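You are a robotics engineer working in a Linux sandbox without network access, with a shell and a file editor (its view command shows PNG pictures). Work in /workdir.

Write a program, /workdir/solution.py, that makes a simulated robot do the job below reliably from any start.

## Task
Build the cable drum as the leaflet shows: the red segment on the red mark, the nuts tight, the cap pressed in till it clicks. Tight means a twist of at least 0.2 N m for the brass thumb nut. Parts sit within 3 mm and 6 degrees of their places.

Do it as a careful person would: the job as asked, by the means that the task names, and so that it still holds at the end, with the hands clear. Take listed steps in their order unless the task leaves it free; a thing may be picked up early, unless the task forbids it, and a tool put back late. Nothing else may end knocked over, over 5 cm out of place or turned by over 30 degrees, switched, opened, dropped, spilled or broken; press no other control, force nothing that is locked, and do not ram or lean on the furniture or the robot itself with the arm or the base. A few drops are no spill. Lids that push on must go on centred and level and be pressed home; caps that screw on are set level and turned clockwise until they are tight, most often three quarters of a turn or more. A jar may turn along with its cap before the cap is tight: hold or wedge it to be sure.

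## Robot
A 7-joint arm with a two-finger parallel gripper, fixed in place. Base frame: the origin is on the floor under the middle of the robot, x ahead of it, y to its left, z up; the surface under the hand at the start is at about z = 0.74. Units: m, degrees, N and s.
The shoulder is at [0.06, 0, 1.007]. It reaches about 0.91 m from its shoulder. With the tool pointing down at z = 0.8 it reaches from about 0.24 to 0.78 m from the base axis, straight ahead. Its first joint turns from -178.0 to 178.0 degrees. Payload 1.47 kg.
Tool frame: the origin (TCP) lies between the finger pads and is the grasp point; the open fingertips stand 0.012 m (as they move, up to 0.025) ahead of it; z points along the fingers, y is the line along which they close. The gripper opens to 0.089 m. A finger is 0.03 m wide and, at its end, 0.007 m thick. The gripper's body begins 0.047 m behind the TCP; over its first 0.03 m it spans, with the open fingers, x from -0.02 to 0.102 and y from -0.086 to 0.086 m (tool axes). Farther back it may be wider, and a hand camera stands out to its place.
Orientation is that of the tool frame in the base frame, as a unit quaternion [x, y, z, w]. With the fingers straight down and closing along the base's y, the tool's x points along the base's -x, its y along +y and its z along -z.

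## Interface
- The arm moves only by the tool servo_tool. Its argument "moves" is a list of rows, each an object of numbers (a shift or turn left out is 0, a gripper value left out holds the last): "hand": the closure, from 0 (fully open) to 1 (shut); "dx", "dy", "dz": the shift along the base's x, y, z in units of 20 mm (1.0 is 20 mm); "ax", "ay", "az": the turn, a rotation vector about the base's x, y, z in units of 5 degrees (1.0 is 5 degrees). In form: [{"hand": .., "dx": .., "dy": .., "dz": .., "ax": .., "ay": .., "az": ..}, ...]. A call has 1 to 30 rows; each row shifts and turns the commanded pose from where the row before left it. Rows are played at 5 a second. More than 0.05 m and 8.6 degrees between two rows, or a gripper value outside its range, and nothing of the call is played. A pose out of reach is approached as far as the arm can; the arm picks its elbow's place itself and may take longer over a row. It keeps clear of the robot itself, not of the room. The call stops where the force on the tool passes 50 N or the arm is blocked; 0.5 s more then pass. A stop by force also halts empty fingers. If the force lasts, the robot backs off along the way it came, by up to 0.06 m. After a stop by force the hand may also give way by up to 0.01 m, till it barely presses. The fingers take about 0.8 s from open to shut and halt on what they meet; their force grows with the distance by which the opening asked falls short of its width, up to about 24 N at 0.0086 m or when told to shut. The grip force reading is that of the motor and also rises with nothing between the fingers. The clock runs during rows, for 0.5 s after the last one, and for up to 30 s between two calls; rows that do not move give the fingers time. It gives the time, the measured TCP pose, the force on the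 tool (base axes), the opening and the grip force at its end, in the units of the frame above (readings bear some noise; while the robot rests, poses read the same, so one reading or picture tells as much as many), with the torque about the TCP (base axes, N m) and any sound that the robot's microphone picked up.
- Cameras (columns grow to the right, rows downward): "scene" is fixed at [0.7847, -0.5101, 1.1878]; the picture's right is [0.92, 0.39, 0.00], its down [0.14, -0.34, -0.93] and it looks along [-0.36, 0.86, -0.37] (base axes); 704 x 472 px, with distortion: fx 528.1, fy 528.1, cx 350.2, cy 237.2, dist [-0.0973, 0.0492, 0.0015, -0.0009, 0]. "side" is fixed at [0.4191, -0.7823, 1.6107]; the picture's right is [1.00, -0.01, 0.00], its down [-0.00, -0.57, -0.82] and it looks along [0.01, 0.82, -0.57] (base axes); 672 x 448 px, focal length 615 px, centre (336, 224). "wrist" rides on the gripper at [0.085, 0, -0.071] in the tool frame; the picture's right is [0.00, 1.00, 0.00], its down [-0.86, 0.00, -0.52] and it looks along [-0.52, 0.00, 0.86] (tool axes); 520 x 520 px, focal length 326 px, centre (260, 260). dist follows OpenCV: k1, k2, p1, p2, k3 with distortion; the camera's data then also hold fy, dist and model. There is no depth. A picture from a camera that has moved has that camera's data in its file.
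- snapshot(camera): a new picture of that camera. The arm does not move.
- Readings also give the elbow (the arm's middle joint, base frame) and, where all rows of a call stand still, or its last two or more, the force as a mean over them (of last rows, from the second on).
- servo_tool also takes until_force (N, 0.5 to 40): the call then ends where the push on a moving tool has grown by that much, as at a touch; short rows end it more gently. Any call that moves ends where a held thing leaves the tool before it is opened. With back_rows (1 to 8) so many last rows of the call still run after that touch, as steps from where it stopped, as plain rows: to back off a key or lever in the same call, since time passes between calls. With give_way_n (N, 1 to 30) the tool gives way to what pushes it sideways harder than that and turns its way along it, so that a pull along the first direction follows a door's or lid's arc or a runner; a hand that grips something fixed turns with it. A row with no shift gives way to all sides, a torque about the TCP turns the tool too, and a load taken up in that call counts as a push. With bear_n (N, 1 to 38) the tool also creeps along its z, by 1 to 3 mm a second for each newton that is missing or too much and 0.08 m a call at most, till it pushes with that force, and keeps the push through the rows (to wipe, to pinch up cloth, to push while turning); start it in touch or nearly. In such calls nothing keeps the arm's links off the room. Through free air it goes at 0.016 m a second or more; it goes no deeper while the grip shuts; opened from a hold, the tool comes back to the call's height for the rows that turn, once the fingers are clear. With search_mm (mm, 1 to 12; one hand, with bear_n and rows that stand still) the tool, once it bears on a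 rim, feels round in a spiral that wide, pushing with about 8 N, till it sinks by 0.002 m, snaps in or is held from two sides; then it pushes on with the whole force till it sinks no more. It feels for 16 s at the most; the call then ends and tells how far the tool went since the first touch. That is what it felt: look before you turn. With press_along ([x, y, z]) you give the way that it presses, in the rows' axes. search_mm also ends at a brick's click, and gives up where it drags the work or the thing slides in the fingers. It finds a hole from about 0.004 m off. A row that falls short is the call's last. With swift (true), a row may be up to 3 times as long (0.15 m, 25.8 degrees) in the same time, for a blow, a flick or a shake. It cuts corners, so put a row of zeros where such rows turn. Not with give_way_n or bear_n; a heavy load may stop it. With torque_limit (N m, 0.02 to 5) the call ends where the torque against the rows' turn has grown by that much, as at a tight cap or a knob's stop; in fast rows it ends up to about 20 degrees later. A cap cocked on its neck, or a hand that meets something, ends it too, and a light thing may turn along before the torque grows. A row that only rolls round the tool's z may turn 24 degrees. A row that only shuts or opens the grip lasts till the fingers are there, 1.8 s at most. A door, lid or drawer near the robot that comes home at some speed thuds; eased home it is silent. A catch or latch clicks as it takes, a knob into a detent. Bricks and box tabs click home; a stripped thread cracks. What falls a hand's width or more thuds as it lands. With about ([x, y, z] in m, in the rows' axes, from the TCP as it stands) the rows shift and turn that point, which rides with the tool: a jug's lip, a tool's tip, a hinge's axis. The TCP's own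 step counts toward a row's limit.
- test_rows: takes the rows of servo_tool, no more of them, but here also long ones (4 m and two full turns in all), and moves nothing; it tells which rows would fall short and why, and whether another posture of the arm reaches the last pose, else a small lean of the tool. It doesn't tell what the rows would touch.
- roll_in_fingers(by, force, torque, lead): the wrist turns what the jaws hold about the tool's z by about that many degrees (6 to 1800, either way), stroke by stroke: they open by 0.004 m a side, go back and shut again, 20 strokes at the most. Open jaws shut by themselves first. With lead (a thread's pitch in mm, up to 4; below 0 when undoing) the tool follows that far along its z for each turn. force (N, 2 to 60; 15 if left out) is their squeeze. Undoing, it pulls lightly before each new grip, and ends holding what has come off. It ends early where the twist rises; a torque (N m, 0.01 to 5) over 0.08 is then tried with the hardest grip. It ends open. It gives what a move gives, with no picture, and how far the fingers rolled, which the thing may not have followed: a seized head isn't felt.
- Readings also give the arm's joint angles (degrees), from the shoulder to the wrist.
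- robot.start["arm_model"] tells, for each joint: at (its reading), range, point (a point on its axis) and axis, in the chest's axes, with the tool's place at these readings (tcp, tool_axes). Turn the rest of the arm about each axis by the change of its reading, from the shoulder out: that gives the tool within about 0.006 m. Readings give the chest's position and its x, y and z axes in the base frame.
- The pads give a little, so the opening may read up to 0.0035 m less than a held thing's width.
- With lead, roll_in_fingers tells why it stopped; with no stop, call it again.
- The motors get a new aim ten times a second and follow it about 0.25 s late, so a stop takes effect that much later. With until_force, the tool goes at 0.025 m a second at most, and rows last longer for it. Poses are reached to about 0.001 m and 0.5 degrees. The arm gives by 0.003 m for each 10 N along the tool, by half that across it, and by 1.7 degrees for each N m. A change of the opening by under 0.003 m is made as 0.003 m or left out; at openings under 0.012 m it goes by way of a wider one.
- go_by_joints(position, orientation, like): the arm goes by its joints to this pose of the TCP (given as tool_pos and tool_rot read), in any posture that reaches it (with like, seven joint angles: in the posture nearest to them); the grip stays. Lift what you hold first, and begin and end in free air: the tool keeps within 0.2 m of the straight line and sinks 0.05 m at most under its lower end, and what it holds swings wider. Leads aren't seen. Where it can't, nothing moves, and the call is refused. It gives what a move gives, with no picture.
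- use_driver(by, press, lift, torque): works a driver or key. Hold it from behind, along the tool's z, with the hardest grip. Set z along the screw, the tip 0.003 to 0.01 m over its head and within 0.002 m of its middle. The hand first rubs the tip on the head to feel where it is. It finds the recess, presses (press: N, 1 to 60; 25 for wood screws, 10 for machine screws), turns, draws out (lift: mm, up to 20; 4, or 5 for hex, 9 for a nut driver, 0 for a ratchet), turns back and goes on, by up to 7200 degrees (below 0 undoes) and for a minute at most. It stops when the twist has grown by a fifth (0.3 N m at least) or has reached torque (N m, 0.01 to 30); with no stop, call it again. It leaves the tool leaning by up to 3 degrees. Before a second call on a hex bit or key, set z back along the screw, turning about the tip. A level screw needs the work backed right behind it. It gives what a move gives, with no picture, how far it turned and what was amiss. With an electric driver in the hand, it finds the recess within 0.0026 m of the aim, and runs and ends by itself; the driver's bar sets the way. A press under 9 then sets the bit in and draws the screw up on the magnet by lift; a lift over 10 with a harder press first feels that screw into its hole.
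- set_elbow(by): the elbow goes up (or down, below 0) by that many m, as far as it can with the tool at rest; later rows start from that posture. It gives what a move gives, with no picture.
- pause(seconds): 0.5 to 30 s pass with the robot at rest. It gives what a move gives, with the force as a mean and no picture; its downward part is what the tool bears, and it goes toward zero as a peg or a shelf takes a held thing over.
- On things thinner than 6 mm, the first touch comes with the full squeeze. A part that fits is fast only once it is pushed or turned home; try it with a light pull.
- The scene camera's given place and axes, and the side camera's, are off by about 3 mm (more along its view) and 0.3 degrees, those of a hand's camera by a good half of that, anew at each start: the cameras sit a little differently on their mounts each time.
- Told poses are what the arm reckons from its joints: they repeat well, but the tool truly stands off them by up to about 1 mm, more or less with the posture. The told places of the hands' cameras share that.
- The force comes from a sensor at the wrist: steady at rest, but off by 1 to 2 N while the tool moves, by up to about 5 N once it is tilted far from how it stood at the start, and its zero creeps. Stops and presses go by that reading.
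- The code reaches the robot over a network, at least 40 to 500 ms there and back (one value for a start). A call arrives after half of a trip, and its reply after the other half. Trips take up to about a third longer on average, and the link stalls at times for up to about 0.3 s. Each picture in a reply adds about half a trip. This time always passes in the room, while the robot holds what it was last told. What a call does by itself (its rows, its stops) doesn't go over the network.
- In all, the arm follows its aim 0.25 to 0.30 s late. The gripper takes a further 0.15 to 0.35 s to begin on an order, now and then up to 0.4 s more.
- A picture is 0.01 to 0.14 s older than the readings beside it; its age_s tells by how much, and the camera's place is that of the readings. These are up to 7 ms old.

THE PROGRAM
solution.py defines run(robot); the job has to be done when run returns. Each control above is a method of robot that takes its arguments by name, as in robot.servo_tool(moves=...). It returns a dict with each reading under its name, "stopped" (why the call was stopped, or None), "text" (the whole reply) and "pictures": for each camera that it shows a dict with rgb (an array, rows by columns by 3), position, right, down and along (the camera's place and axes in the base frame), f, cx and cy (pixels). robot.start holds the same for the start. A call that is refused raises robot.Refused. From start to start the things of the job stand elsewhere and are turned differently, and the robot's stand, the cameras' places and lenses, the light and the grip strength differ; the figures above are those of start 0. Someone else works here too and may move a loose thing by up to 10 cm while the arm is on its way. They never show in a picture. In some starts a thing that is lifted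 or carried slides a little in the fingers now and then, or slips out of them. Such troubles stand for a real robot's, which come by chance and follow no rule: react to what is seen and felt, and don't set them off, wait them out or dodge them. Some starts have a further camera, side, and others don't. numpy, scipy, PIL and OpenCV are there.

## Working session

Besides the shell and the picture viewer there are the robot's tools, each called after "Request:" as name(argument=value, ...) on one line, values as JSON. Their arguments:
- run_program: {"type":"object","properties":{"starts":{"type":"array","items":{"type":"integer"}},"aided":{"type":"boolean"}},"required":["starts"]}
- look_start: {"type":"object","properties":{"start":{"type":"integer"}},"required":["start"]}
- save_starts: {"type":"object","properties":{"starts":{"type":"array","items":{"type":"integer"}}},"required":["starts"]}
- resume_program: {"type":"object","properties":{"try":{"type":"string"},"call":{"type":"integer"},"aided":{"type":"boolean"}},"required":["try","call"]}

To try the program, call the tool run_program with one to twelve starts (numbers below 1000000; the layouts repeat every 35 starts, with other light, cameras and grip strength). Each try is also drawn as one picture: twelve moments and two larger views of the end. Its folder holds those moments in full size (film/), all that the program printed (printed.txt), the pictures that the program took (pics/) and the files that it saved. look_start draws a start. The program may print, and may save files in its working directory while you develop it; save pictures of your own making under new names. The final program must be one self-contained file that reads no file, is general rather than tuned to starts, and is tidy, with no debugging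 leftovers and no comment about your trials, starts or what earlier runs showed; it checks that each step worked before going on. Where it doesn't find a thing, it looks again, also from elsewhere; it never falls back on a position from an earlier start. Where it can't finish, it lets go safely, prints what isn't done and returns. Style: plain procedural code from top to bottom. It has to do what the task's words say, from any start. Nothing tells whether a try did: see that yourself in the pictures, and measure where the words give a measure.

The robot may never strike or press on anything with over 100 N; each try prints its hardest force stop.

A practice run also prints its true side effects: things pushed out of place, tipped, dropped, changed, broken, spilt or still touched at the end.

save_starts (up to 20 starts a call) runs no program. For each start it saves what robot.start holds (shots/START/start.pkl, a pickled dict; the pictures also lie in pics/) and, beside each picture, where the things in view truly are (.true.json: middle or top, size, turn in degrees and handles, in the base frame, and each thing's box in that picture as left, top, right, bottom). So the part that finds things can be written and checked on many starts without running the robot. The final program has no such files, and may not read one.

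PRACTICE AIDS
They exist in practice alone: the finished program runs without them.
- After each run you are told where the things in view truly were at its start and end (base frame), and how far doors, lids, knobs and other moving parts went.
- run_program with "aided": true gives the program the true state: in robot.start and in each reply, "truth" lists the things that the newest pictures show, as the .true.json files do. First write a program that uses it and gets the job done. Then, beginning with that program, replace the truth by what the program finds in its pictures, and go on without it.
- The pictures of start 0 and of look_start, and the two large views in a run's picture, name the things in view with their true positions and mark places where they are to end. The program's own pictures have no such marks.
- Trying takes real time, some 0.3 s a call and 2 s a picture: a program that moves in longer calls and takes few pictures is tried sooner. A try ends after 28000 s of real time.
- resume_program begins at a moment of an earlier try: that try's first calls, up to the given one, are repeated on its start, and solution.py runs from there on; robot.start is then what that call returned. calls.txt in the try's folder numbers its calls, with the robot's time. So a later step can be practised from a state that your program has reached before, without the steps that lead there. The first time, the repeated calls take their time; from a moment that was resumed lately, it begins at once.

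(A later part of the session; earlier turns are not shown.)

View /workdir/runs/046_start520791/film.png

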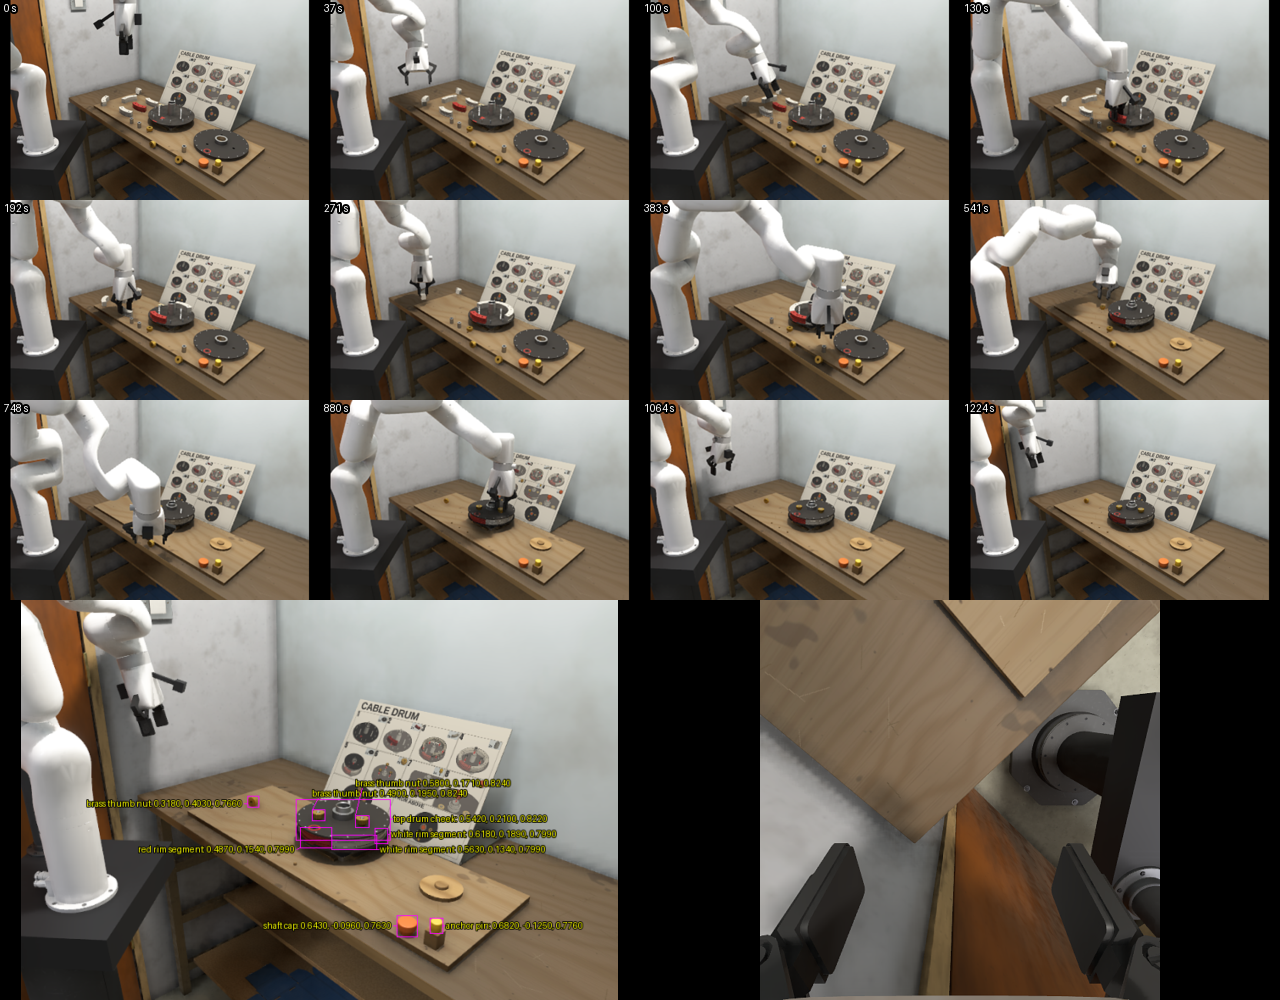

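```bash
cd /workdir && cat src/40_seeing.py src/50_finding.py
```

```text
# ---------------------------------------------------------------- pictures

def camera_pose(picture):
    axes = Rotation.from_matrix(np.c_[picture["right"], picture["down"], picture["along"]]).as_matrix()
    return pose(picture["position"], axes)


def stress_colour(levels):
    """Scales up colour against brightness, so that outlines count for more than shadows and highlights."""
    return 3 * levels - 2 * levels.mean(-1, keepdims=True)


def make_view(job, picture):
    """A picture made ready for measuring: its camera, the hand in it, and maps of its edges and colours."""
    image, centre = picture["rgb"].astype(np.float32), np.array([picture["cx"], picture["cy"]]) - 0.5
    if picture.get("dist") is not None:
        matrix = np.array([[picture["f"], 0, centre[0]], [0, picture.get("fy", picture["f"]), centre[1]], [0, 0, 1]])
        square = matrix.copy()
        square[1, 1] = picture["f"]
        image = cv2.undistort(image, matrix, np.array(picture["dist"], float), None, square)
    levels = stress_colour(np.log(cv2.GaussianBlur(image, (0, 0), 0.9) + 20))
    dx, dy = (cv2.Sobel(levels, cv2.CV_32F, *order, scale=0.125) for order in ((1, 0), (0, 1)))
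    power = (dx * dx + dy * dy).mean(2)
    grain = np.dstack([(dx * dx - dy * dy).mean(2), 2 * (dx * dy).mean(2)]) / (power + 0.04 ** 2)[..., None]
    smooth = cv2.GaussianBlur(image, (0, 0), 1)
    tool = tool_pose(job)
    return {"image": image, "grain": grain, "glare": np.clip((smooth.max(2) - 235) / 15, 0, 1), "tints": {},
            "chroma": np.log(smooth[..., ::2] + 4) - np.log(smooth[..., 1:2] + 4), "focal": picture["f"], "centre": centre,
            "told": camera_pose(picture), "camera": camera_pose(picture) @ job["mount"],
            "tool": tool, "hand": placed(finger_solids(job["reading"]["opening"]) + HAND_BODY[:1], tool)}


def take_view(job):
    reply = job["robot"].snapshot(camera="wrist"); view = make_view(job, reply["pictures"]["wrist"]); keep_view(job, reply, view); return view  #D
    return make_view(job, job["robot"].snapshot(camera="wrist")["pictures"]["wrist"])


def project(view, points):
    """The pixels at which a view shows points."""
    local = (points - view["camera"][:3, 3]) @ view["camera"][:3, :3]
    return local[..., :2] / np.maximum(local[..., 2:], 1e-3) * view["focal"] + view["centre"]


def sample(image, pixels):
    """Values of an image at a two-dimensional array of pixels; zero outside it."""
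    return cv2.remap(image, pixels.astype(np.float32), None, cv2.INTER_LINEAR)


def in_sight(view, points, blockers):
    """Which points lie in the picture with neither the hand nor any of the solids before them."""
    pixels, eye = project(view, points), view["camera"][:3, 3]
    inside = (pixels > 4).all(1) & (pixels < np.array(view["image"].shape[1::-1]) - 5).all(1)
    inside[inside] = ~hidden(points[inside], eye, view["hand"], 0.0012) & ~hidden(points[inside], eye, blockers, -0.001)
    return inside


def silhouettes(view, point_sets):
    """A mask of the picture that covers the convex hull of each set of points."""
    mask = np.zeros(view["image"].shape[:2], np.uint8)
    for points in point_sets:
        cv2.fillConvexPoly(mask, cv2.convexHull(np.clip(project(view, points), -2000, 2000).astype(np.int32)), 1)
    return mask


def tint(job, view, kind):
    """How much each pixel has the colour of a kind of part, judged against the colour of the wood."""
    hue = HUES[kind]
    if hue not in view["tints"]:
        red, blue = np.moveaxis(view["chroma"] - job["wood"], -1, 0)
        off = (np.degrees(np.arctan2(blue, red)) - hue + 180) % 360 - 180
        match = np.clip(np.hypot(red, blue) / 0.1 - 0.6, 0, 1) * np.exp(-(off / 32) ** 4)
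        if hue == HUES["white"]:
            discs = [solid for solid in obstacles(job) if solid[0] == "disc" and solid[1][0] > 0.099]
            on_disc = silhouettes(view, [skin(solid, 0.02) for solid in discs])
            match *= np.where(on_disc, np.clip(view["image"].mean(2) / job["wood level"] * 2.5 - 1.9, 0, 1), 1)
        view["tints"][hue] = np.maximum(match, 0.7 * view["glare"]).astype(np.float32)
    return view["tints"][hue]


def measure_wood(job, views):
    """Takes the colour and the brightness of the board as the standard for this light."""
    spots, values = apply(job["kit"], np.mgrid[-0.37:0.37:0.005, -0.16:0.1:0.005, 0:1].reshape(3, -1).T), []
    for view in views:
        columns, rows = project(view, spots[in_sight(view, spots, obstacles(job))]).astype(int).T
        values.append(np.c_[view["chroma"][rows, columns], view["image"][rows, columns].mean(1)])
    *job["wood"], job["wood level"] = np.median(np.vstack(values), 0)


def edge_agreement(view, grain, points, tangents):
    """How well the picture shows edges that run along the tangents at the points."""
    pixels = project(view, points)
    x, y = np.moveaxis(project(view, points + tangents * 1e-4) - pixels, -1, 0)
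    found = sample(grain, pixels)
    return (found[..., 0] * (y * y - x * x) - found[..., 1] * 2 * x * y) / (x * x + y * y + 1e-9)


# ---------------------------------------------------------------- fitting models to pictures

def seen_edges(view, shape, frame, blockers):
    """Points and tangents, in the base frame, of a model's edges that a view can show."""
    points, tangents = outline(shape, frame, view["camera"][:3, 3])
    points, tangents = apply(frame, points), tangents @ frame[:3, :3].T
    keep = in_sight(view, points, blockers)
    return points[keep], tangents[keep]


def match_edges(view, shape, frame, blockers, reach):
    """For each edge sample in sight: its miss in pixels, a weight, the point, and the miss's gradient in space."""
    points, tangents = seen_edges(view, shape, frame, blockers)
    if not len(points):
        return np.zeros(0), np.zeros(0), points, points
    pixels = project(view, points)
    along = project(view, points + tangents * 1e-4) - pixels
    along /= norm(along, axis=1, keepdims=True) + 1e-12
    normals, steps = along[:, ::-1] * [1, -1], np.arange(-reach - 1.5, reach + 1.6, 0.5)
    across = steps[:, None] * normals[:, None]
    profile = sum(sample(view["image"], (pixels + side * along)[:, None] + across) for side in (-1, 0, 1)) / 3
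    slope = profile[:, 4:] + profile[:, 3:-1] - profile[:, 1:-3] - profile[:, :-4]
    slope = np.sqrt((stress_colour(slope / (profile.mean(1, keepdims=True) + 30)) ** 2).mean(2))
    middle, steps, rows = slope[:, 1:-1], steps[3:-3], np.arange(len(points))
    peaks = middle * ((middle >= slope[:, :-2]) & (middle > slope[:, 2:]))
    best = (np.minimum(peaks, 0.5 + 0.1 * peaks) * np.exp(-0.5 * (steps / reach) ** 2)).argmax(1)
    before, top, after = (slope[rows, best + k] for k in range(3))
    misses = steps[best] + np.clip(0.25 * (before - after) / np.minimum(before - 2 * top + after, -1e-6), -0.5, 0.5)
    gradients = np.stack([((project(view, points + axis * 1e-5) - pixels) * normals).sum(1) for axis in (X, Y, Z)], 1) / 1e-5
    return misses, np.clip(peaks[rows, best] / 0.3 - 0.15, 0, 1), points, gradients


def robust_step(misses, weights, rates, stiffness, pull, reach):
    """The step that best explains the misses, held by springs toward a given step."""
    step = np.zeros(rates.shape[1])
    for scale in (reach, reach / 2, reach / 3, reach / 4):
        trust = weights / (1 + ((misses - rates @ step) / scale) ** 2)
        step = np.linalg.solve(rates.T @ (rates * trust[:, None]) + stiffness, rates.T @ (trust * misses) + stiffness @ pull)
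    return step


def fit(views, shape, frame, blockers, reaches, slack, axes=np.eye(3)):
    """Moves a model's pose onto the edges in the views; slack is how far it may be off along and about the axes."""
    guess, springs = frame, np.kron(np.eye(2), axes) * 2 / slack
    for reach in reaches:
        matches = [match_edges(view, shape, frame, blockers, reach) for view in views]
        misses, weights, points, gradients = map(np.concatenate, zip(*matches))
        rates = np.c_[gradients, np.cross(points - frame[:3, 3], gradients)]
        frame = nudged(frame, robust_step(misses, weights, rates, springs @ springs.T, difference(guess, frame), reach))
    return frame


def edge_quality(views, shape, frame, blockers):
    """The share of a model's edges in sight that the views confirm."""
    total, count = 0, 20
    for view in views:
        points, tangents = seen_edges(view, shape, frame, blockers)
        if len(points):
            total += edge_agreement(view, view["grain"], points[:, None], tangents[:, None]).sum()
            count += len(points)
    return total / count


def exactness(views, shape, frame, blockers):
    """The share of a model's edges in sight that lie within about a pixel of an edge in the views."""
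    misses, weights = np.hstack([match_edges(view, shape, frame, blockers, 3)[:2] for view in views])
    return weights @ np.exp(-misses ** 2) / (len(misses) + 5)


def calibrate(job, views):
    """Finds the hub's pose and the way the wrist camera sits on its mount from views of the hub."""
    stiffness = np.diag(4 / np.square([0.02, 0.02, 3e-4, 2e-5, 2e-5, 0.1] + [0.004] * 3 + [0.01] * 3 + [1e-4] * 3 * len(views)))
    offsets = np.zeros((len(views), 3))
    for reach in (12, 9, 7, 5, 4, 3, 2, 2):
        blocks = []
        for index, view in enumerate(views):
            view["camera"] = camera = shifted(view["told"] @ job["mount"], offsets[index])
            misses, weights, points, gradients = match_edges(view, HUB, job["kit"], [], reach)
            by_kit = np.c_[gradients, np.cross(points - job["kit"][:3, 3], gradients)]
            by_mount = np.c_[-gradients @ camera[:3, :3], np.cross(gradients, points - camera[:3, 3]) @ camera[:3, :3]]
            blocks.append(np.c_[misses, weights, by_kit, by_mount, np.kron(np.eye(len(views))[index], -gradients)])
        table, pull = np.vstack(blocks), np.r_[np.zeros(6), difference(np.eye(4), job["mount"]), -offsets.ravel()]
        pull[2] = TABLE_HEIGHT - TABLE_TOP - job["kit"][2, 3]
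        step = robust_step(table[:, 0], table[:, 1], table[:, 2:], stiffness, pull, reach)
        job["kit"], job["mount"] = nudged(job["kit"], step[:6]), job["mount"] @ nudged(np.eye(4), step[6:12])
        offsets += step[12:].reshape(-1, 3)
    quality = edge_quality(views, HUB, job["kit"], [])
    for view in views:
        view["camera"] = view["told"] @ job["mount"]
    return quality


# ---------------------------------------------------------------- looking

LOOKING = [tool_rotation(heading, tilt) for heading in range(0, 360, 15) for tilt in (-10, 0, 12, 25, 38, 50, 60)]


def viewpoint(job, target, away, wish, heading=None, without=None):
    """A free pose whose camera sees the target from a distance, as nearly as can be from the wished direction."""
    sight = job["camera_on_tool"][:3, :3] @ unit((0, -0.1, 1))
    tools = []
    for rotation, extra in itertools.product(LOOKING, (1, 1.25)):
        tools.append(pose(target - rotation @ (sight * away * extra + job["camera_on_tool"][:3, 3]), rotation))
    tools, now = np.array(tools), tool_pose(job)
    heading = now[:3, 0] if heading is None else heading
    cost = np.array([angle_between(-tool[:3, :3] @ sight, wish) / 12 + angle_between(tool[:3, 0], heading) / 90
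                     for tool in tools])
    cost += np.tile([0, 1], len(LOOKING)) + strain(*solve_arm(job, tools)[:2]) + shunning(job, tools)
    if without is not None:
        eyes, blockers = (tools @ job["camera_on_tool"])[:, :3, 3], obstacles(job, without)
        cost += np.where(hidden(eyes, target, blockers, -0.004), np.inf, 2 * hidden(eyes, target, blockers, 0.005))
    spheres, solids = moving_spheres(job) + [0, 0, 0, 0.008], obstacles(job)
    for index in np.argsort(cost)[:80]:
        if np.isfinite(cost[index] + rate_poses(job, tools[[index]], spheres, solids)[0]):
            return tools[index]
    return None


def look(job, target, away, wish=Z, heading=None, without=None):
    """Goes to look at a point; gives a list of the one view, or an empty list if it cannot be had."""
    goal = viewpoint(job, target, away, wish, heading, without)
    return [take_view(job)] if goal is not None and travel(job, goal) else []


# ---------------------------------------------------------------- finding parts

GOOD_FIT, FAIR_FIT, POOR_FIT = 0.55, 0.35, 0.2
AT_REST, LEANING = (0.004, 0.004, 0.0003, 0.003, 0.003, 0.3), (0.003, 0.003, 0.001, 0.15, 0.15, 0.3)
LIKELY_LEANS = {"sleeve": (35, 81), "nut": (14, 90), "pin": (14, 81), "cap": (26, 90)}
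FAINT_INNER_EDGES = {"cap": 0.15}
LIFTS = (0, 0.012, 0.024)
CELL = 0.003
CELLS = np.mgrid[-0.6:0.6:CELL, -0.215:0.29:CELL, 0:1][..., 0].transpose(1, 2, 0)
SQUARE = np.mgrid[-1:1:19j, -1:1:19j, 0:1].reshape(3, -1).T


def template(view, kind, frame, blockers=None):
    """What a part at a pose should show, as a patch of edge grain and colour, with the pixel of its corner."""
    shape = MODELS[kind]
    points, tangents = outline(shape, frame, view["camera"][:3, 3])
    points, tangents = apply(frame, points), tangents @ frame[:3, :3].T
    pixels = np.clip(project(view, points), -200, 700)
    seen = np.ones(len(points), bool) if blockers is None else in_sight(view, points, blockers)
    corner = np.floor(pixels.min(0)).astype(int) - 8
    patch = np.zeros((*np.ceil(pixels.max(0) - corner).astype(int)[::-1] + 9, 3), np.float32)
    body = np.zeros(patch.shape[:2], np.uint8)
    for piece in shape["pieces"]:
        corners = np.clip(project(view, apply(frame, piece)), -200, 700) - corner
        cv2.fillConvexPoly(body, cv2.convexHull(np.round(corners * 8).astype(np.int32)), 1, shift=3)
    around = cv2.dilate(body, np.ones((7, 7), np.uint8)) - body
    patch[..., 2] = 0.5 * (body / (body.sum() + 1) - around / (around.sum() + 1))
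    columns, rows = np.round(pixels - corner).astype(int).T
    weights = np.where(cv2.erode(body, np.ones((3, 3), np.uint8))[rows, columns], FAINT_INNER_EDGES.get(kind, 1), 1)
    weights = 0.5 * weights * seen / max(weights @ seen, 0.7 * weights.sum())
    x, y = (project(view, points + tangents * 1e-4) - pixels).T
    np.add.at(patch[..., :2], (rows, columns), np.c_[y * y - x * x, -2 * x * y] * (weights / (x * x + y * y + 1e-9))[:, None])
    return patch, corner


def evidence(job, view, kind, blur=0.6):
    """The maps of a view that templates are laid on; for a loose sleeve, with the other pale things blanked out."""
    grain = cv2.GaussianBlur(view["grain"], (0, 0), blur) * (0.7 + 0.4 * blur)
    maps = np.dstack([grain, tint(job, view, kind)]).astype(np.float32)
    if kind == "sleeve" and not job["held"]:
        pale = [apply(job["kit"], skin(LABEL, 1)), apply(job["leaflet"], LEAFLET["edges"][:, :3])]
        pieces = [(part, piece) for part in job["parts"] if part["kind"] in SEGMENTS for piece in MODELS["white"]["pieces"]]
        pale += [apply(part["pose"], piece) for part, piece in pieces if not part["built"]]
        maps[cv2.dilate(silhouettes(view, pale), np.ones((3, 3), np.uint8)) > 0] = 0
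< truncated lines 267-272 >
...w(image, corner, size):
    """A part of an image, filled up with zeros beyond its borders."""
    return cv2.warpAffine(image, np.c_[np.eye(2), -corner], (int(size[1]), int(size[0])), flags=cv2.INTER_NEAREST)


def qualities(job, views, kind, frames, blockers):
    """How well the views bear out a part at each pose, by its edges and its colour, from 0 to about 1."""
    result = np.zeros(len(frames))
    for view in views:
        image = evidence(job, view, kind)
        for index, frame in enumerate(frames):
            patch, corner = template(view, kind, frame, blockers)
            result[index] += (window(image, corner, patch.shape) * patch).sum() / len(views)
    return result


def rank_poses(job, views, kind, trials):
    """From trials of one rotation and many close places each, the best pose of each, the best first."""
    near, ranked = trials[0][1][0], []
    maps = [evidence(job, view, kind, min(0.0009 * view["focal"] / norm(near - view["camera"][:3, 3]), 2.5)) for view in views]
    for rotation, places in trials:
        middle, scores = places[len(places) // 2], 0
        for view, image in zip(views, maps):
            patch, corner = template(view, kind, pose(middle, rotation))
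            shifts = project(view, places) - project(view, middle)
            margin = int(min(abs(shifts).max(), 100)) + 1
            response = cv2.matchTemplate(window(image, corner - margin, np.add(patch.shape, 2 * margin)), patch, cv2.TM_CCORR)
            scores += sample(response, shifts[:, None] + margin)[:, 0]
        ranked.append((scores.max(), pose(places[scores.argmax()], rotation)))
    return [frame for _, frame in sorted(ranked, key=lambda entry: -entry[0])]


def ground_height(job, points):
    """The height of the table, the board, the pin's block, the disc or the drum's rim that lies under each point."""
    discs = [solid for solid in obstacles(job) if solid[0] == "disc" and solid[1][0] > 0.039 and solid[2] < 0.02]
    rims = [solid for solid in built_solids(job) if solid[0] == "arc"]
    heights = np.full(points.shape[:-1], job["kit"][2, 3] + TABLE_TOP)
    for shape, size, height, frame in placed([BOARD, PIN_BLOCK], job["kit"]) + discs + rims:
        x, y = np.moveaxis((points[..., :2] - frame[:2, 3]) @ frame[:2, :2], -1, 0)
        inside = (flat_distance(shape, size, x, y) < -0.0015) & ((size != PIN_BLOCK[1]) | (np.hypot(x, y) > 0.005))
        heights = np.where(inside, np.maximum(heights, frame[2, 3] + height), heights)
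    return heights


def resting_trials(job, kind, near, rotations, lift):
    """For each rotation, the places around a point where the part would lie on the ground, or that much above it."""
    ground = ground_height(job, np.mgrid[-0.1:0.1:201j, -0.1:0.1:201j, 0:1][..., 0].T + near)
    board, roof, trials = job["kit"][2, 3], job["kit"][2, 3] + HUB_UNDERSIDE, []
    floors = np.float32([ground, np.where(ground > roof, board, ground)])
    for rotation in rotations:
        hull, places = MODELS[kind]["edges"][::3, :3] @ rotation.T, SQUARE * 0.012 + near
        upper, lower = (sample(floor, ((places - near)[:, None, :2] + hull[:, :2] + 0.1) / 0.001) for floor in floors)
        on_hub, under_hub = (upper - hull[:, 2]).max(1), (lower - hull[:, 2]).max(1)
        fits_under = ((upper > roof) & (under_hub[:, None] + hull[:, 2] > roof)).mean(1) < 0.03
        places[:, 2] = lift + np.where(fits_under & (near[2] < roof), under_hub, on_hub)
        trials.append((rotation, places))
    return trials


def attitudes(kind, bearing):
    """The ways a part may lie; for a segment, those whose length runs near a bearing."""
    if kind in SEGMENTS:
        tilts = [np.eye(3), *(about(X, angle) for angle in (-90, -25, 25, 90)), about(Y, -14), about(Y, 14)]
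        return [about(Z, bearing + half + step) @ tilt for half in (0, 180) for step in range(-18, 19, 6) for tilt in tilts]
    rings = ((0, 1), (25, 8), (52, 18), (70, 20), (90, 24), (110, 20), (130, 14), (155, 8), (180, 1))
    return leanings(rings[:5] if kind == "sleeve" else rings)


def search_part(job, views, kind, guess, blockers, lifts=(0,)):
    """Tries a part in many ways around a guessed pose and fits the best; gives (quality, pose)."""
    shape, best = MODELS[kind], (0, 0, guess)
    wobbles = [np.eye(3)] + [about(polar(1, bearing), 9) for bearing in range(0, 360, 60)]
    for lift in lifts:
        ranked = rank_poses(job, views, kind, resting_trials(job, kind, guess[:3, 3], attitudes(kind, bearing_of(guess)), lift))
        level = [frame for frame in ranked if abs(frame[2, 2]) > 0.999][:2]
        level += [frame for frame in ranked if abs(frame[2, 2]) < 0.001][:2]
        fits = [fit(views, shape, frame, blockers, (5, 3, 2, 2), LEANING if lift else AT_REST) for frame in level]
        finer = [wobble @ frame[:3, :3] for frame in ranked[:6] for wobble in wobbles]
        for frame in rank_poses(job, views, kind, resting_trials(job, kind, ranked[0][:3, 3], finer, lift))[:5] + [guess]:
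            frame = fit(views, shape, frame, blockers, (6, 4, 3, 2, 2), LEANING)
            least, most = LIKELY_LEANS.get(kind, (0, 90))
            if lift or not level or least <= np.degrees(np.arccos(min(abs(frame[2, 2]), 1))) <= most:
                fits.append(frame)
        doubts = 0.03 * (np.arange(len(fits)) >= len(level)) + 0.05 * (lift > 0)
        scores = merits = qualities(job, views, kind, fits, blockers) - doubts
        if kind in ROUND:
            merits = scores + [exactness(views, shape, frame, blockers) for frame in fits] - doubts
        best = max(best, *zip(merits, scores, fits), key=lambda entry: entry[0])
        if best[1] > GOOD_FIT:
            break
    return best[1:]


def either_way_up(job, views, kind, guess, blockers):
    """The best fit of a segment that lies on its side: rocking on its back, or standing on its ends."""
    along, fits = unit(guess[:3, 0] * [1, 1, 0]), [guess]
    for bulge in (Z, -Z):
        lying = np.c_[along, bulge, np.cross(along, bulge)]
        rotations = [about(Z, yaw) @ lying @ about(Z, rock) for yaw in (-3, 0, 3) for rock in range(-15, 16, 3)]
        fits += rank_poses(job, views, kind, resting_trials(job, kind, guess[:3, 3], rotations, 0))[:3]
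    fits = [fit(views, MODELS[kind], frame, blockers, (5, 3, 2, 2), LEANING) for frame in fits]
    return max(fits, key=lambda frame: edge_quality(views, MODELS[kind], frame, blockers))


def overlaps(job, kind, frame, without=None):
    """Whether a part at this pose would share its room with the leaflet, the hub, the pin's block or another part."""
    solids = [solid for solid in obstacles(job, without) if 0.007 < solid[1][0] <= 0.1]
    inner = apply(frame, MODELS[kind]["pieces"].mean(1) if kind in SEGMENTS else np.zeros((1, 3)))
    across, back, _ = apply(inverse(job["leaflet"]), frame[:3, 3])
    in_leaflet = abs(across) < 0.21 and back > (-0.004 if kind in SEGMENTS else 0.005)
    return in_leaflet or any(distance(solid, inner).min() < 0.002 for solid in solids)


def ground_behind(job, points, eye):
    """Where the lines of sight from an eye through the points come down."""
    behind, level = points, np.inf
    for _ in range(3):
        level = np.minimum(level, ground_height(job, behind))
        behind = eye + (points - eye) * ((eye[2] - level) / (eye[2] - points[:, 2]))[:, None]
    return behind


def colour_map(job, views, kind):
    """For each cell of the table, how much the views agree that something of a part's colour stands on it."""
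    cells = apply(job["kit"], CELLS).reshape(-1, 3)
    cells[:, 2] = ground_height(job, cells)
    table, solids, grey, result = placed([TABLE], job["kit"])[0], obstacles(job), HUES[kind] == HUES["white"], 0
    alike = placed([LABEL], job["kit"]) + placed(LEAFLET["solids"], job["leaflet"])
    red = next((part for part in job["parts"] if part["kind"] == "red" and part["built"]), None)
    alike += [solid for solid in obstacles(job, red) if grey and 0.007 < solid[1][0] < 0.099]
    for height in (0.008, 0.016, 0.024, 0.038):
        total, count = np.zeros(len(cells)), np.full(len(cells), 0.3)
        for view in views:
            eye, points = view["camera"][:3, 3], cells + Z * height
            seen = in_sight(view, points, solids)
            behind = ground_behind(job, points[seen], eye)
            past_table = distance(table, behind * [1, 1, 0] + Z * table[3][2, 3]) > 0
            seen[seen] = ~hidden(behind, eye, alike, 0.002) & ~(past_table & grey)
            total[seen] += ndimage.map_coordinates(tint(job, view, kind), project(view, points[seen]).T[::-1], order=1)
            count[seen] += 1
        result = np.maximum(result, total / count)
    return result.reshape(CELLS.shape[:2]).astype(np.float32)


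def likeliest_spot(kind, colours):
    """How well a colour map shows a part's footprint at best, with that cell and bearing."""
    x, y = np.mgrid[-18:19, -18:19] * CELL
    best = (0, None, None)
    for bearing in range(0, 180, 15) if kind in SEGMENTS else (0,):
        if kind in SEGMENTS:
            along, across = (x * vector[0] + y * vector[1] for vector in (polar(1, bearing), polar(1, bearing + 90)))
            footprint = (abs(along) < 0.041) & (abs(across) < 0.014)
        else:
            footprint = np.hypot(x, y) < MODELS[kind]["solids"][-1][1][0]
        response = cv2.filter2D(colours, -1, (footprint / footprint.sum()).astype(np.float32))
        if response.max() > best[0]:
            best = (response.max(), CELLS[np.unravel_index(response.argmax(), response.shape)], bearing)
    return best


def views_of(views, point, blockers):
    """The few views that show a point best."""
    around = point + 0.008 * np.array([X, -X, Y, -Y])
    showing = [view for view in views if in_sight(view, around, blockers).mean() > 0.7]
    return sorted(showing, key=lambda view: norm(point - view["camera"][:3, 3]))[:3]


def candidates(job, views, kind, lifts):
    """Fits of a missing part at the likeliest spots of the table, as (quality, kind, pose)."""
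    colours, found, blockers = colour_map(job, views, kind), [], obstacles(job)
    for _ in range(missing(job, kind) + 7):
        strength, cell, bearing = likeliest_spot(kind, colours)
        if strength < 0.12 or sum(entry[0] > GOOD_FIT for entry in found) >= missing(job, kind):
            break
        apart = norm(CELLS - cell, axis=2)
        colours[apart < 0.016] = 0
        colours[apart < 0.04] *= 0.8
        guess = job["kit"] @ pose(cell, about(Z, bearing))
        guess[2, 3] = ground_height(job, guess[:3, 3]) + 0.02
        showing = views_of(views, guess[:3, 3] + Z * 0.012, blockers)
        if not showing:
            continue
        score, frame = search_part(job, showing, kind, guess, blockers, lifts)
        score -= 0.1 * sum(kind == other and norm(frame[:3, 3] - place) < 0.02 for other, place in job["decoys"])
        log("   seed", kind, round(strength, 2), mm(cell), [v.get("n") for v in showing], round(score, 2))  #D
        new = all(norm((frame - entry[2])[:3, 3]) > 0.012 for entry in found)
        if score > POOR_FIT and new and not overlaps(job, kind, frame):
            found.append((score, kind, frame))
            for solid in placed(MODELS[kind]["solids"], frame):
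                colours[distance(solid, apply(job["kit"], CELLS) * [1, 1, 0] + Z * frame[2, 3]) < 0.006] = 0
    return found


def missing(job, kind):
    """How many parts of a kind are not yet found."""
    return COUNTS[kind] - sum(part["kind"] == kind for part in job["parts"])


def find_parts(job, views, least, lifts=(0,)):
    """Adds what the views show of the missing parts to the known ones, the best fits first."""
    for kinds in (SEGMENTS, ("cap",), ("nut", "pin"), ("sleeve",)):
        found = [entry for kind in kinds if missing(job, kind) for entry in candidates(job, views, kind, lifts)]
        for score, kind, frame in sorted(found, key=lambda entry: -entry[0]):
            if score > least and missing(job, kind) and not overlaps(job, kind, frame):
                job["parts"].append({"kind": kind, "pose": frame, "built": False, "tries": 0})
                log("  found", kind, round(score, 2), where(job, frame), off(kind, frame))  #D


def forget(job, part):
    job["parts"] = [other for other in job["parts"] if other is not part]


def doubt(job, part):
    """Takes a find for mistaken, so that the next search prefers another spot."""
    job["decoys"].append((part["kind"], part["pose"][:3, 3]))
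    forget(job, part)


def forget_moved(job, views):
    """Drops the loose parts that the views should show and do not."""
    for part in [part for part in job["parts"] if not part["built"] and part["kind"] != "cheek"]:
        kind, frame, blockers = part["kind"], part["pose"], obstacles(job, part)
        body = apply(frame, np.vstack(MODELS[kind]["pieces"]) * 0.7 + Z * 0.001)
        close = [view for view in views if norm((view["camera"] - frame)[:3, 3]) < 0.33]
        showing = [view for view in close if in_sight(view, body, blockers).mean() > 0.8]
        if showing:
            refitted = fit(showing, MODELS[kind], frame, blockers, (3, 2), AT_REST)
            score = qualities(job, showing, kind, [frame, refitted], blockers).max()
            if score < (0.12 if kind == "sleeve" else 0.3):
                log("  gone", kind, round(score, 2), where(job, frame), [v["n"] for v in showing])  #D
                forget(job, part)


NEAR_SPOTS = [(-0.2, 0.03), (-0.36, 0.07), (-0.42, -0.07), (-0.3, -0.08), (-0.38, -0.2), (-0.25, -0.2), (-0.12, -0.2),
              (0.01, -0.2), (0.14, -0.2), (0.27, -0.19), (0.4, -0.17)]
FAR_SPOTS = [(0.5, -0.1), (0.45, 0.08), (0.3, 0.03), (0.13, 0.04), (0.05, -0.05), (-0.05, 0.03), (-0.13, -0.06), (-0.3, 0.17),
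             (-0.47, 0.15), (-0.5, 0), (-0.48, -0.17)]


def survey(job, spots, height):
    """Views from above of spots of the bench, each round from another side."""
    set_hand(job, OPEN)
    wish = Z + polar(0.35, 140 * job["rounds"]) * (job["rounds"] > 0)
    return [view for spot in spots for view in look(job, apply(job["kit"], (*spot, 0)), height, wish, job["kit"][:3, 1])]


def all_missing(job):
    return sum(missing(job, kind) for kind in COUNTS)


def take_stock(job):
    """Looks over the bench, and farther and closer as long as parts are missing."""
    views = []
    for spots, height, least, lifts in ((NEAR_SPOTS, 0.25, 0.42, (0,)), (FAR_SPOTS, 0.26, POOR_FIT, LIFTS)):
        views += survey(job, spots, height)
        forget_moved(job, views)
        find_parts(job, views, least, lifts)
        if not all_missing(job):
            break
    job["unfound"], job["rounds"] = all_missing(job), job["rounds"] + 1


def keep_track(job, views):
    """Checks the known parts against new views, and searches for those that have been moved or have fallen."""
    forget_moved(job, views)
    if all_missing(job) > job["unfound"]:
        find_parts(job, views, 0.5, (0, 0.012))
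    if all_missing(job) > job["unfound"]:
        take_stock(job)
```

```bash
cd /workdir && cat src/70_handling.py | head -220
```

```text
# ---------------------------------------------------------------- taking and setting down

# Where in the kit frame to look next for a cheek that is not where it was seen last.
CHEEK_SPOTS = [(0.255, 0), (0.13, -0.1), (0.255, 0), (0.42, 0), (0.35, -0.13), (0, 0), (-0.2, -0.05), (-0.4, -0.03)]


def look_around(job, target, away, without=None):
    """Two views of a point: from above, and from the side; for a part, from a side where nothing stands before it."""
    outward = unit((target - job["arm"]["shoulder"]) * [1, 1, 0])
    aside, side = 0.7 * np.cross(outward, Z), 1
    if without is not None and hidden(target[None], target + away * (Z + aside), obstacles(job, without), 0.002)[0]:
        side = -1
    set_hand(job, OPEN)
    return (look(job, target, away, Z, outward, without)
            + look(job, target, away, unit(Z + side * aside), about(Z, -50 * side) @ outward, without))


def inspect(job, part):
    """Looks closely at a loose part and what lies around it; tells whether it is there, with its pose renewed."""
    kind, blockers = part["kind"], obstacles(job, part)
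    away = {"cheek": 0.29, "red": 0.19, "white": 0.19}.get(kind, 0.15)
    views = look_around(job, part["pose"][:3, 3], away, None if kind == "cheek" else part)
    if part["tries"] >= 2:
        views += look(job, part["pose"][:3, 3], away, unit(Z + polar(0.8, 130 * part["tries"])))
    if not views:
        return False
    if kind == "cheek":
        score, frame = search_cheek(job, views, part["pose"], blockers)
    else:
        score, frame = search_part(job, views, kind, part["pose"], blockers, LIFTS)
        if kind in ROUND and norm((frame - part["pose"])[:2, 3]) > 0.006:
            score, frame = search_part(job, views, kind, frame, blockers, LIFTS)
        for guess in [frame @ pose(X * along) for along in (0, -0.024, 0.024) if kind in SEGMENTS]:
            if score < GOOD_FIT and norm((guess - part["pose"])[:2, 3]) > 0.006:
                other = search_part(job, views, kind, guess, blockers, LIFTS)
                score, frame = other if other[0] > score else (score, frame)
    if kind in SEGMENTS and abs(frame[2, 2]) < 0.5 and score > FAIR_FIT:
        for side in (-1, 1):
            views += look(job, frame[:3, 3], away, unit(Z + side * frame[:3, 2]), None, part)
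        frame = either_way_up(job, views, kind, frame, blockers)
    log(" inspect", kind, [v["n"] for v in views], round(score, 2), where(job, frame), "moved", mm(frame[:3, 3] - part["pose"][:3, 3]), off(kind, frame))  #D
    as_expected = kind != "cheek" and norm((frame - part["pose"])[:2, 3]) < 0.015
    there = score > (FAIR_FIT if as_expected else GOOD_FIT) and (kind == "cheek" or not overlaps(job, kind, frame, part))
    if there:
        part["pose"], part["sure"] = frame, score > GOOD_FIT
    elif kind == "cheek":
        part["pose"] = job["kit"] @ pose((*CHEEK_SPOTS[int(part["tries"]) % len(CHEEK_SPOTS)], 0.013))
    else:
        doubt(job, part)
    keep_track(job, views)
    return there and any(other is part for other in job["parts"])


def take(job, part, plan):
    """Grips a part as planned, after a last look at it, and lifts it; tells whether it is in the hand."""
    kind, hold, blockers = part["kind"], plan["hold"], obstacles(job, part)
    set_hand(job, hold["width"] + plan["gap"])
    if not travel(job, approach_pose(plan["source"] @ hold["tip"] @ hold["tool"])):
        return False
    view = take_view(job)
    frame = fit([view], MODELS[kind], plan["source"], blockers, (5, 3, 2), (0.0005, 0.0005, 0.001, 0.002, 0.002, 0.01))
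    score = edge_quality([view], MODELS[kind], frame, blockers)
    log(" last look", view["n"], round(score, 2), mm(difference(frame, plan["source"])), off(kind, plan["source"]))  #D
    in_view = len(seen_edges(view, MODELS[kind], frame, blockers)[0]) > 15
    if in_view and score < (0.25 if kind in ROUND else 0.4):
        if not part["sure"]:
            doubt(job, part)
        elif part["tries"] >= 2:
            job["shunned"].append(frame @ hold["tip"] @ hold["tool"])
        return False
    frame = frame @ hold["tip"]
    goal = frame @ hold["tool"]
    arrived = glide(job, goal @ pose((0, 0, -0.004)), 0.004, 0, until_force=6) and glide(job, goal, 0.002, 1, until_force=6)
    if not arrived and norm(difference(goal, tool_pose(job))[:3]) > 0.003:
        log(" blocked", mm(difference(goal, tool_pose(job))))  #D
        glide(job, approach_pose(goal))
        job["shunned"].append(goal)
        return False
    set_hand(job, 0)
    log(" gripped", job["reading"]["opening"], mm(difference(goal, tool_pose(job))), job["reading"]["wrist_force"])  #D
    job["held"], job["grip"], job["slipped"] = part, inverse(tool_pose(job)) @ frame, False
    job["grip"][1, 3] = inverse(hold["tool"])[1, 3]
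    if not -0.003 < job["reading"]["opening"] - hold["width"] < hold["gaps"][1] - 0.005:
        let_go(job, max(job["reading"]["opening"], hold["width"]))
        job["shunned"].append(goal)
        return False
    leave_hub(job)
    glide(job, shifted(tool_pose(job), Z * (0.035 if frame[2, 3] > job["kit"][2, 3] + 0.003 else 0.02)), 0.012)
    if not has_dropped(job):
        leave_edge(job)
    log(" lifted", where(job, frame), "to", where(job, tool_pose(job) @ job["grip"]))  #D
    return not has_dropped(job)


def let_go(job, width):
    """Opens the fingers a little and draws them back."""
    job["held"]["pose"], job["held"] = tool_pose(job) @ job["grip"], None
    set_hand(job, width + RELEASE_GAP)
    glide(job, approach_pose(tool_pose(job)), 0.008)


def recover_dropped(job):
    """Searches for the part that has left the fingers, first where it fell."""
    log(" DROPPED", where(job, tool_pose(job)))  #D
    part, job["held"] = job["held"], None
    print(f"The {NAMES[part['kind']]} slipped out of the fingers and is searched for.")
    spot = np.r_[(tool_pose(job) @ job["grip"])[:2, 3], job["kit"][2, 3] + 0.02]
    part["pose"] = pose(spot)
    if part["kind"] != "cheek":
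        forget(job, part)
    glide(job, raised(job, tool_pose(job), 0.18))
    if part["kind"] == "cheek":
        inspect(job, part)
    else:
        keep_track(job, look_around(job, spot, 0.26))


def measure_grip(job, view, slid=False):
    """Renews where the part sits between the fingers, where it may have slid; tells whether that was found."""
    kind, blockers, tool = job["held"]["kind"], obstacles(job), view["tool"]
    shape, expected, axes = MODELS[kind], view["tool"] @ job["grip"], view["tool"][:3, :3]
    frame = fit([view], shape, expected, blockers, (5, 3, 2, 2), (0.0007, 0.001, 0.0007, 0.005, 0.01, 0.005), axes)
    score = edge_quality([view], shape, frame, blockers)
    log("  grip", view["n"], round(score, 2), mm(difference(inverse(tool) @ frame, job["grip"])), off(kind, expected, axes))  #D
    slid = slid or norm((frame - expected)[:3, 3]) > 0.0015
    if slid or score < 0.6:
        best, places = 0 if slid else score + 0.05, expected[:3, 3] + SQUARE[:, [0, 2, 1]] @ axes.T * 0.01
        swung = [about(axes[:, 1], angle) @ expected[:3, :3] for angle in range(-28, 29, 4)]
        ranked = rank_poses(job, [view], kind, [(rotation, places) for rotation in swung])
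        twisted = [expected @ pose(rotation=about(Z, angle)) for angle in (range(-9, 10, 3) if kind in SEGMENTS else (0,))]
        for other in twisted + rank_poses(job, [view], kind, [(other[:3, :3], places) for other in twisted])[:3] + ranked[:4]:
            other = fit([view], shape, other, blockers, (8, 5, 3, 2, 2, 2), (0.004, 0.001, 0.004, 0.01, 0.02, 0.02), axes)
            slide, other_score = difference(other, expected), edge_quality([view], shape, other, blockers)
            merit = other_score - 10 * norm(slide[:3]) - (0.9 if kind in ROUND else 0.35) * norm(slide[3:])
            if merit > best:
                best, score, frame, slid = merit, other_score, other, True
        if slid: log("  slid", view["n"], round(score, 2), mm(difference(inverse(tool) @ frame, job["grip"])), off(kind, frame, axes))  #D
    found = score > (0.15 if kind == "pin" else 0.25)
    if found:
        job["grip"] = inverse(tool) @ frame
    return found


def tool_for(job, target):
    """The tool pose that puts the held part at a pose, leaving a round part's spin as it falls."""
    if job["held"]["kind"] in ROUND:
        held = tool_pose(job) @ job["grip"]
        target = pose(target[:3, 3], swing(held[:3, 2], target[:3, 2]) @ held[:3, :3])
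    return target @ inverse(job["grip"])


def carry(job, goals, level=0.0, exact=False):
    """Brings the held part over the best goal, at least to a level, and measures its grip; gives that goal and the view."""
    for _ in range(3):
        target = plan_placing(job, goals)
        if target is None:
            log("  carry failed", target is None)  #D
            break
        above = shifted(target, Z * max(level - target[2, 3], 0.015))
        if not travel(job, above @ inverse(job["grip"])) or has_dropped(job):
            log("  carry failed", target is None)  #D
            break
        view, before = take_view(job), job["grip"]
        if not measure_grip(job, view) and exact:
            break
        change = difference(job["grip"], before)
        if norm(change[:3]) < 0.003 and norm(change[3:]) < 0.06:
            return target, view
    return None, None


def set_down(job, goals):
    """Carries the held part to one of the places of rest and leaves it there; tells whether it got there."""
    target, _ = carry(job, goals)
    if target is None:
        return False
    glide(job, tool_for(job, target), 0.003, 1, until_force=5)
    if not has_dropped(job):
        let_go(job, job["reading"]["opening"])
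    return not job["held"]


def slide_clear(job, part):
    """Slides a part that the fingers cannot get round into the open, bearing lightly on it; tells whether it was felt."""
    goal, shift = plan_slide(job, part)
    log(" slide", goal is not None and where(job, goal), mm(shift @ job["kit"][:3, :3]))  #D
    set_hand(job, 0)
    if goal is None or not travel(job, approach_pose(goal)):
        return False
    felt = not glide(job, goal @ pose(Z * 0.016), 0.003, until_force=4)
    if felt:
        glide(job, shifted(tool_pose(job), shift), 0.003, bear_n=6)
        part["pose"] = shifted(part["pose"], shift)
    glide(job, approach_pose(tool_pose(job)), 0.008)
    return felt


def move_aside(job, part):
    """Brings a part that cannot be built in as it lies to a freer spot; tells whether it got there."""
    plan, goals = plan_aside(job, part)
    if plan is None:
        return slide_clear(job, part)
    return take(job, part, plan) and set_down(job, goals)


def empty_hand(job):
    """Leaves the hand empty after a step that went wrong, with every part's place known."""
    for rest in RESTS[job["held"]["kind"]] if job["held"] else []:
        if job["held"] and not has_dropped(job):
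            set_down(job, resting_goals(job, job["held"], *rest))
    if job["held"] and not has_dropped(job):
        glide(job, shifted(tool_pose(job), -Z * 0.25), 0.004, until_force=5)
    if has_dropped(job):
        recover_dropped(job)
    elif job["held"]:
        let_go(job, job["reading"]["opening"])
```

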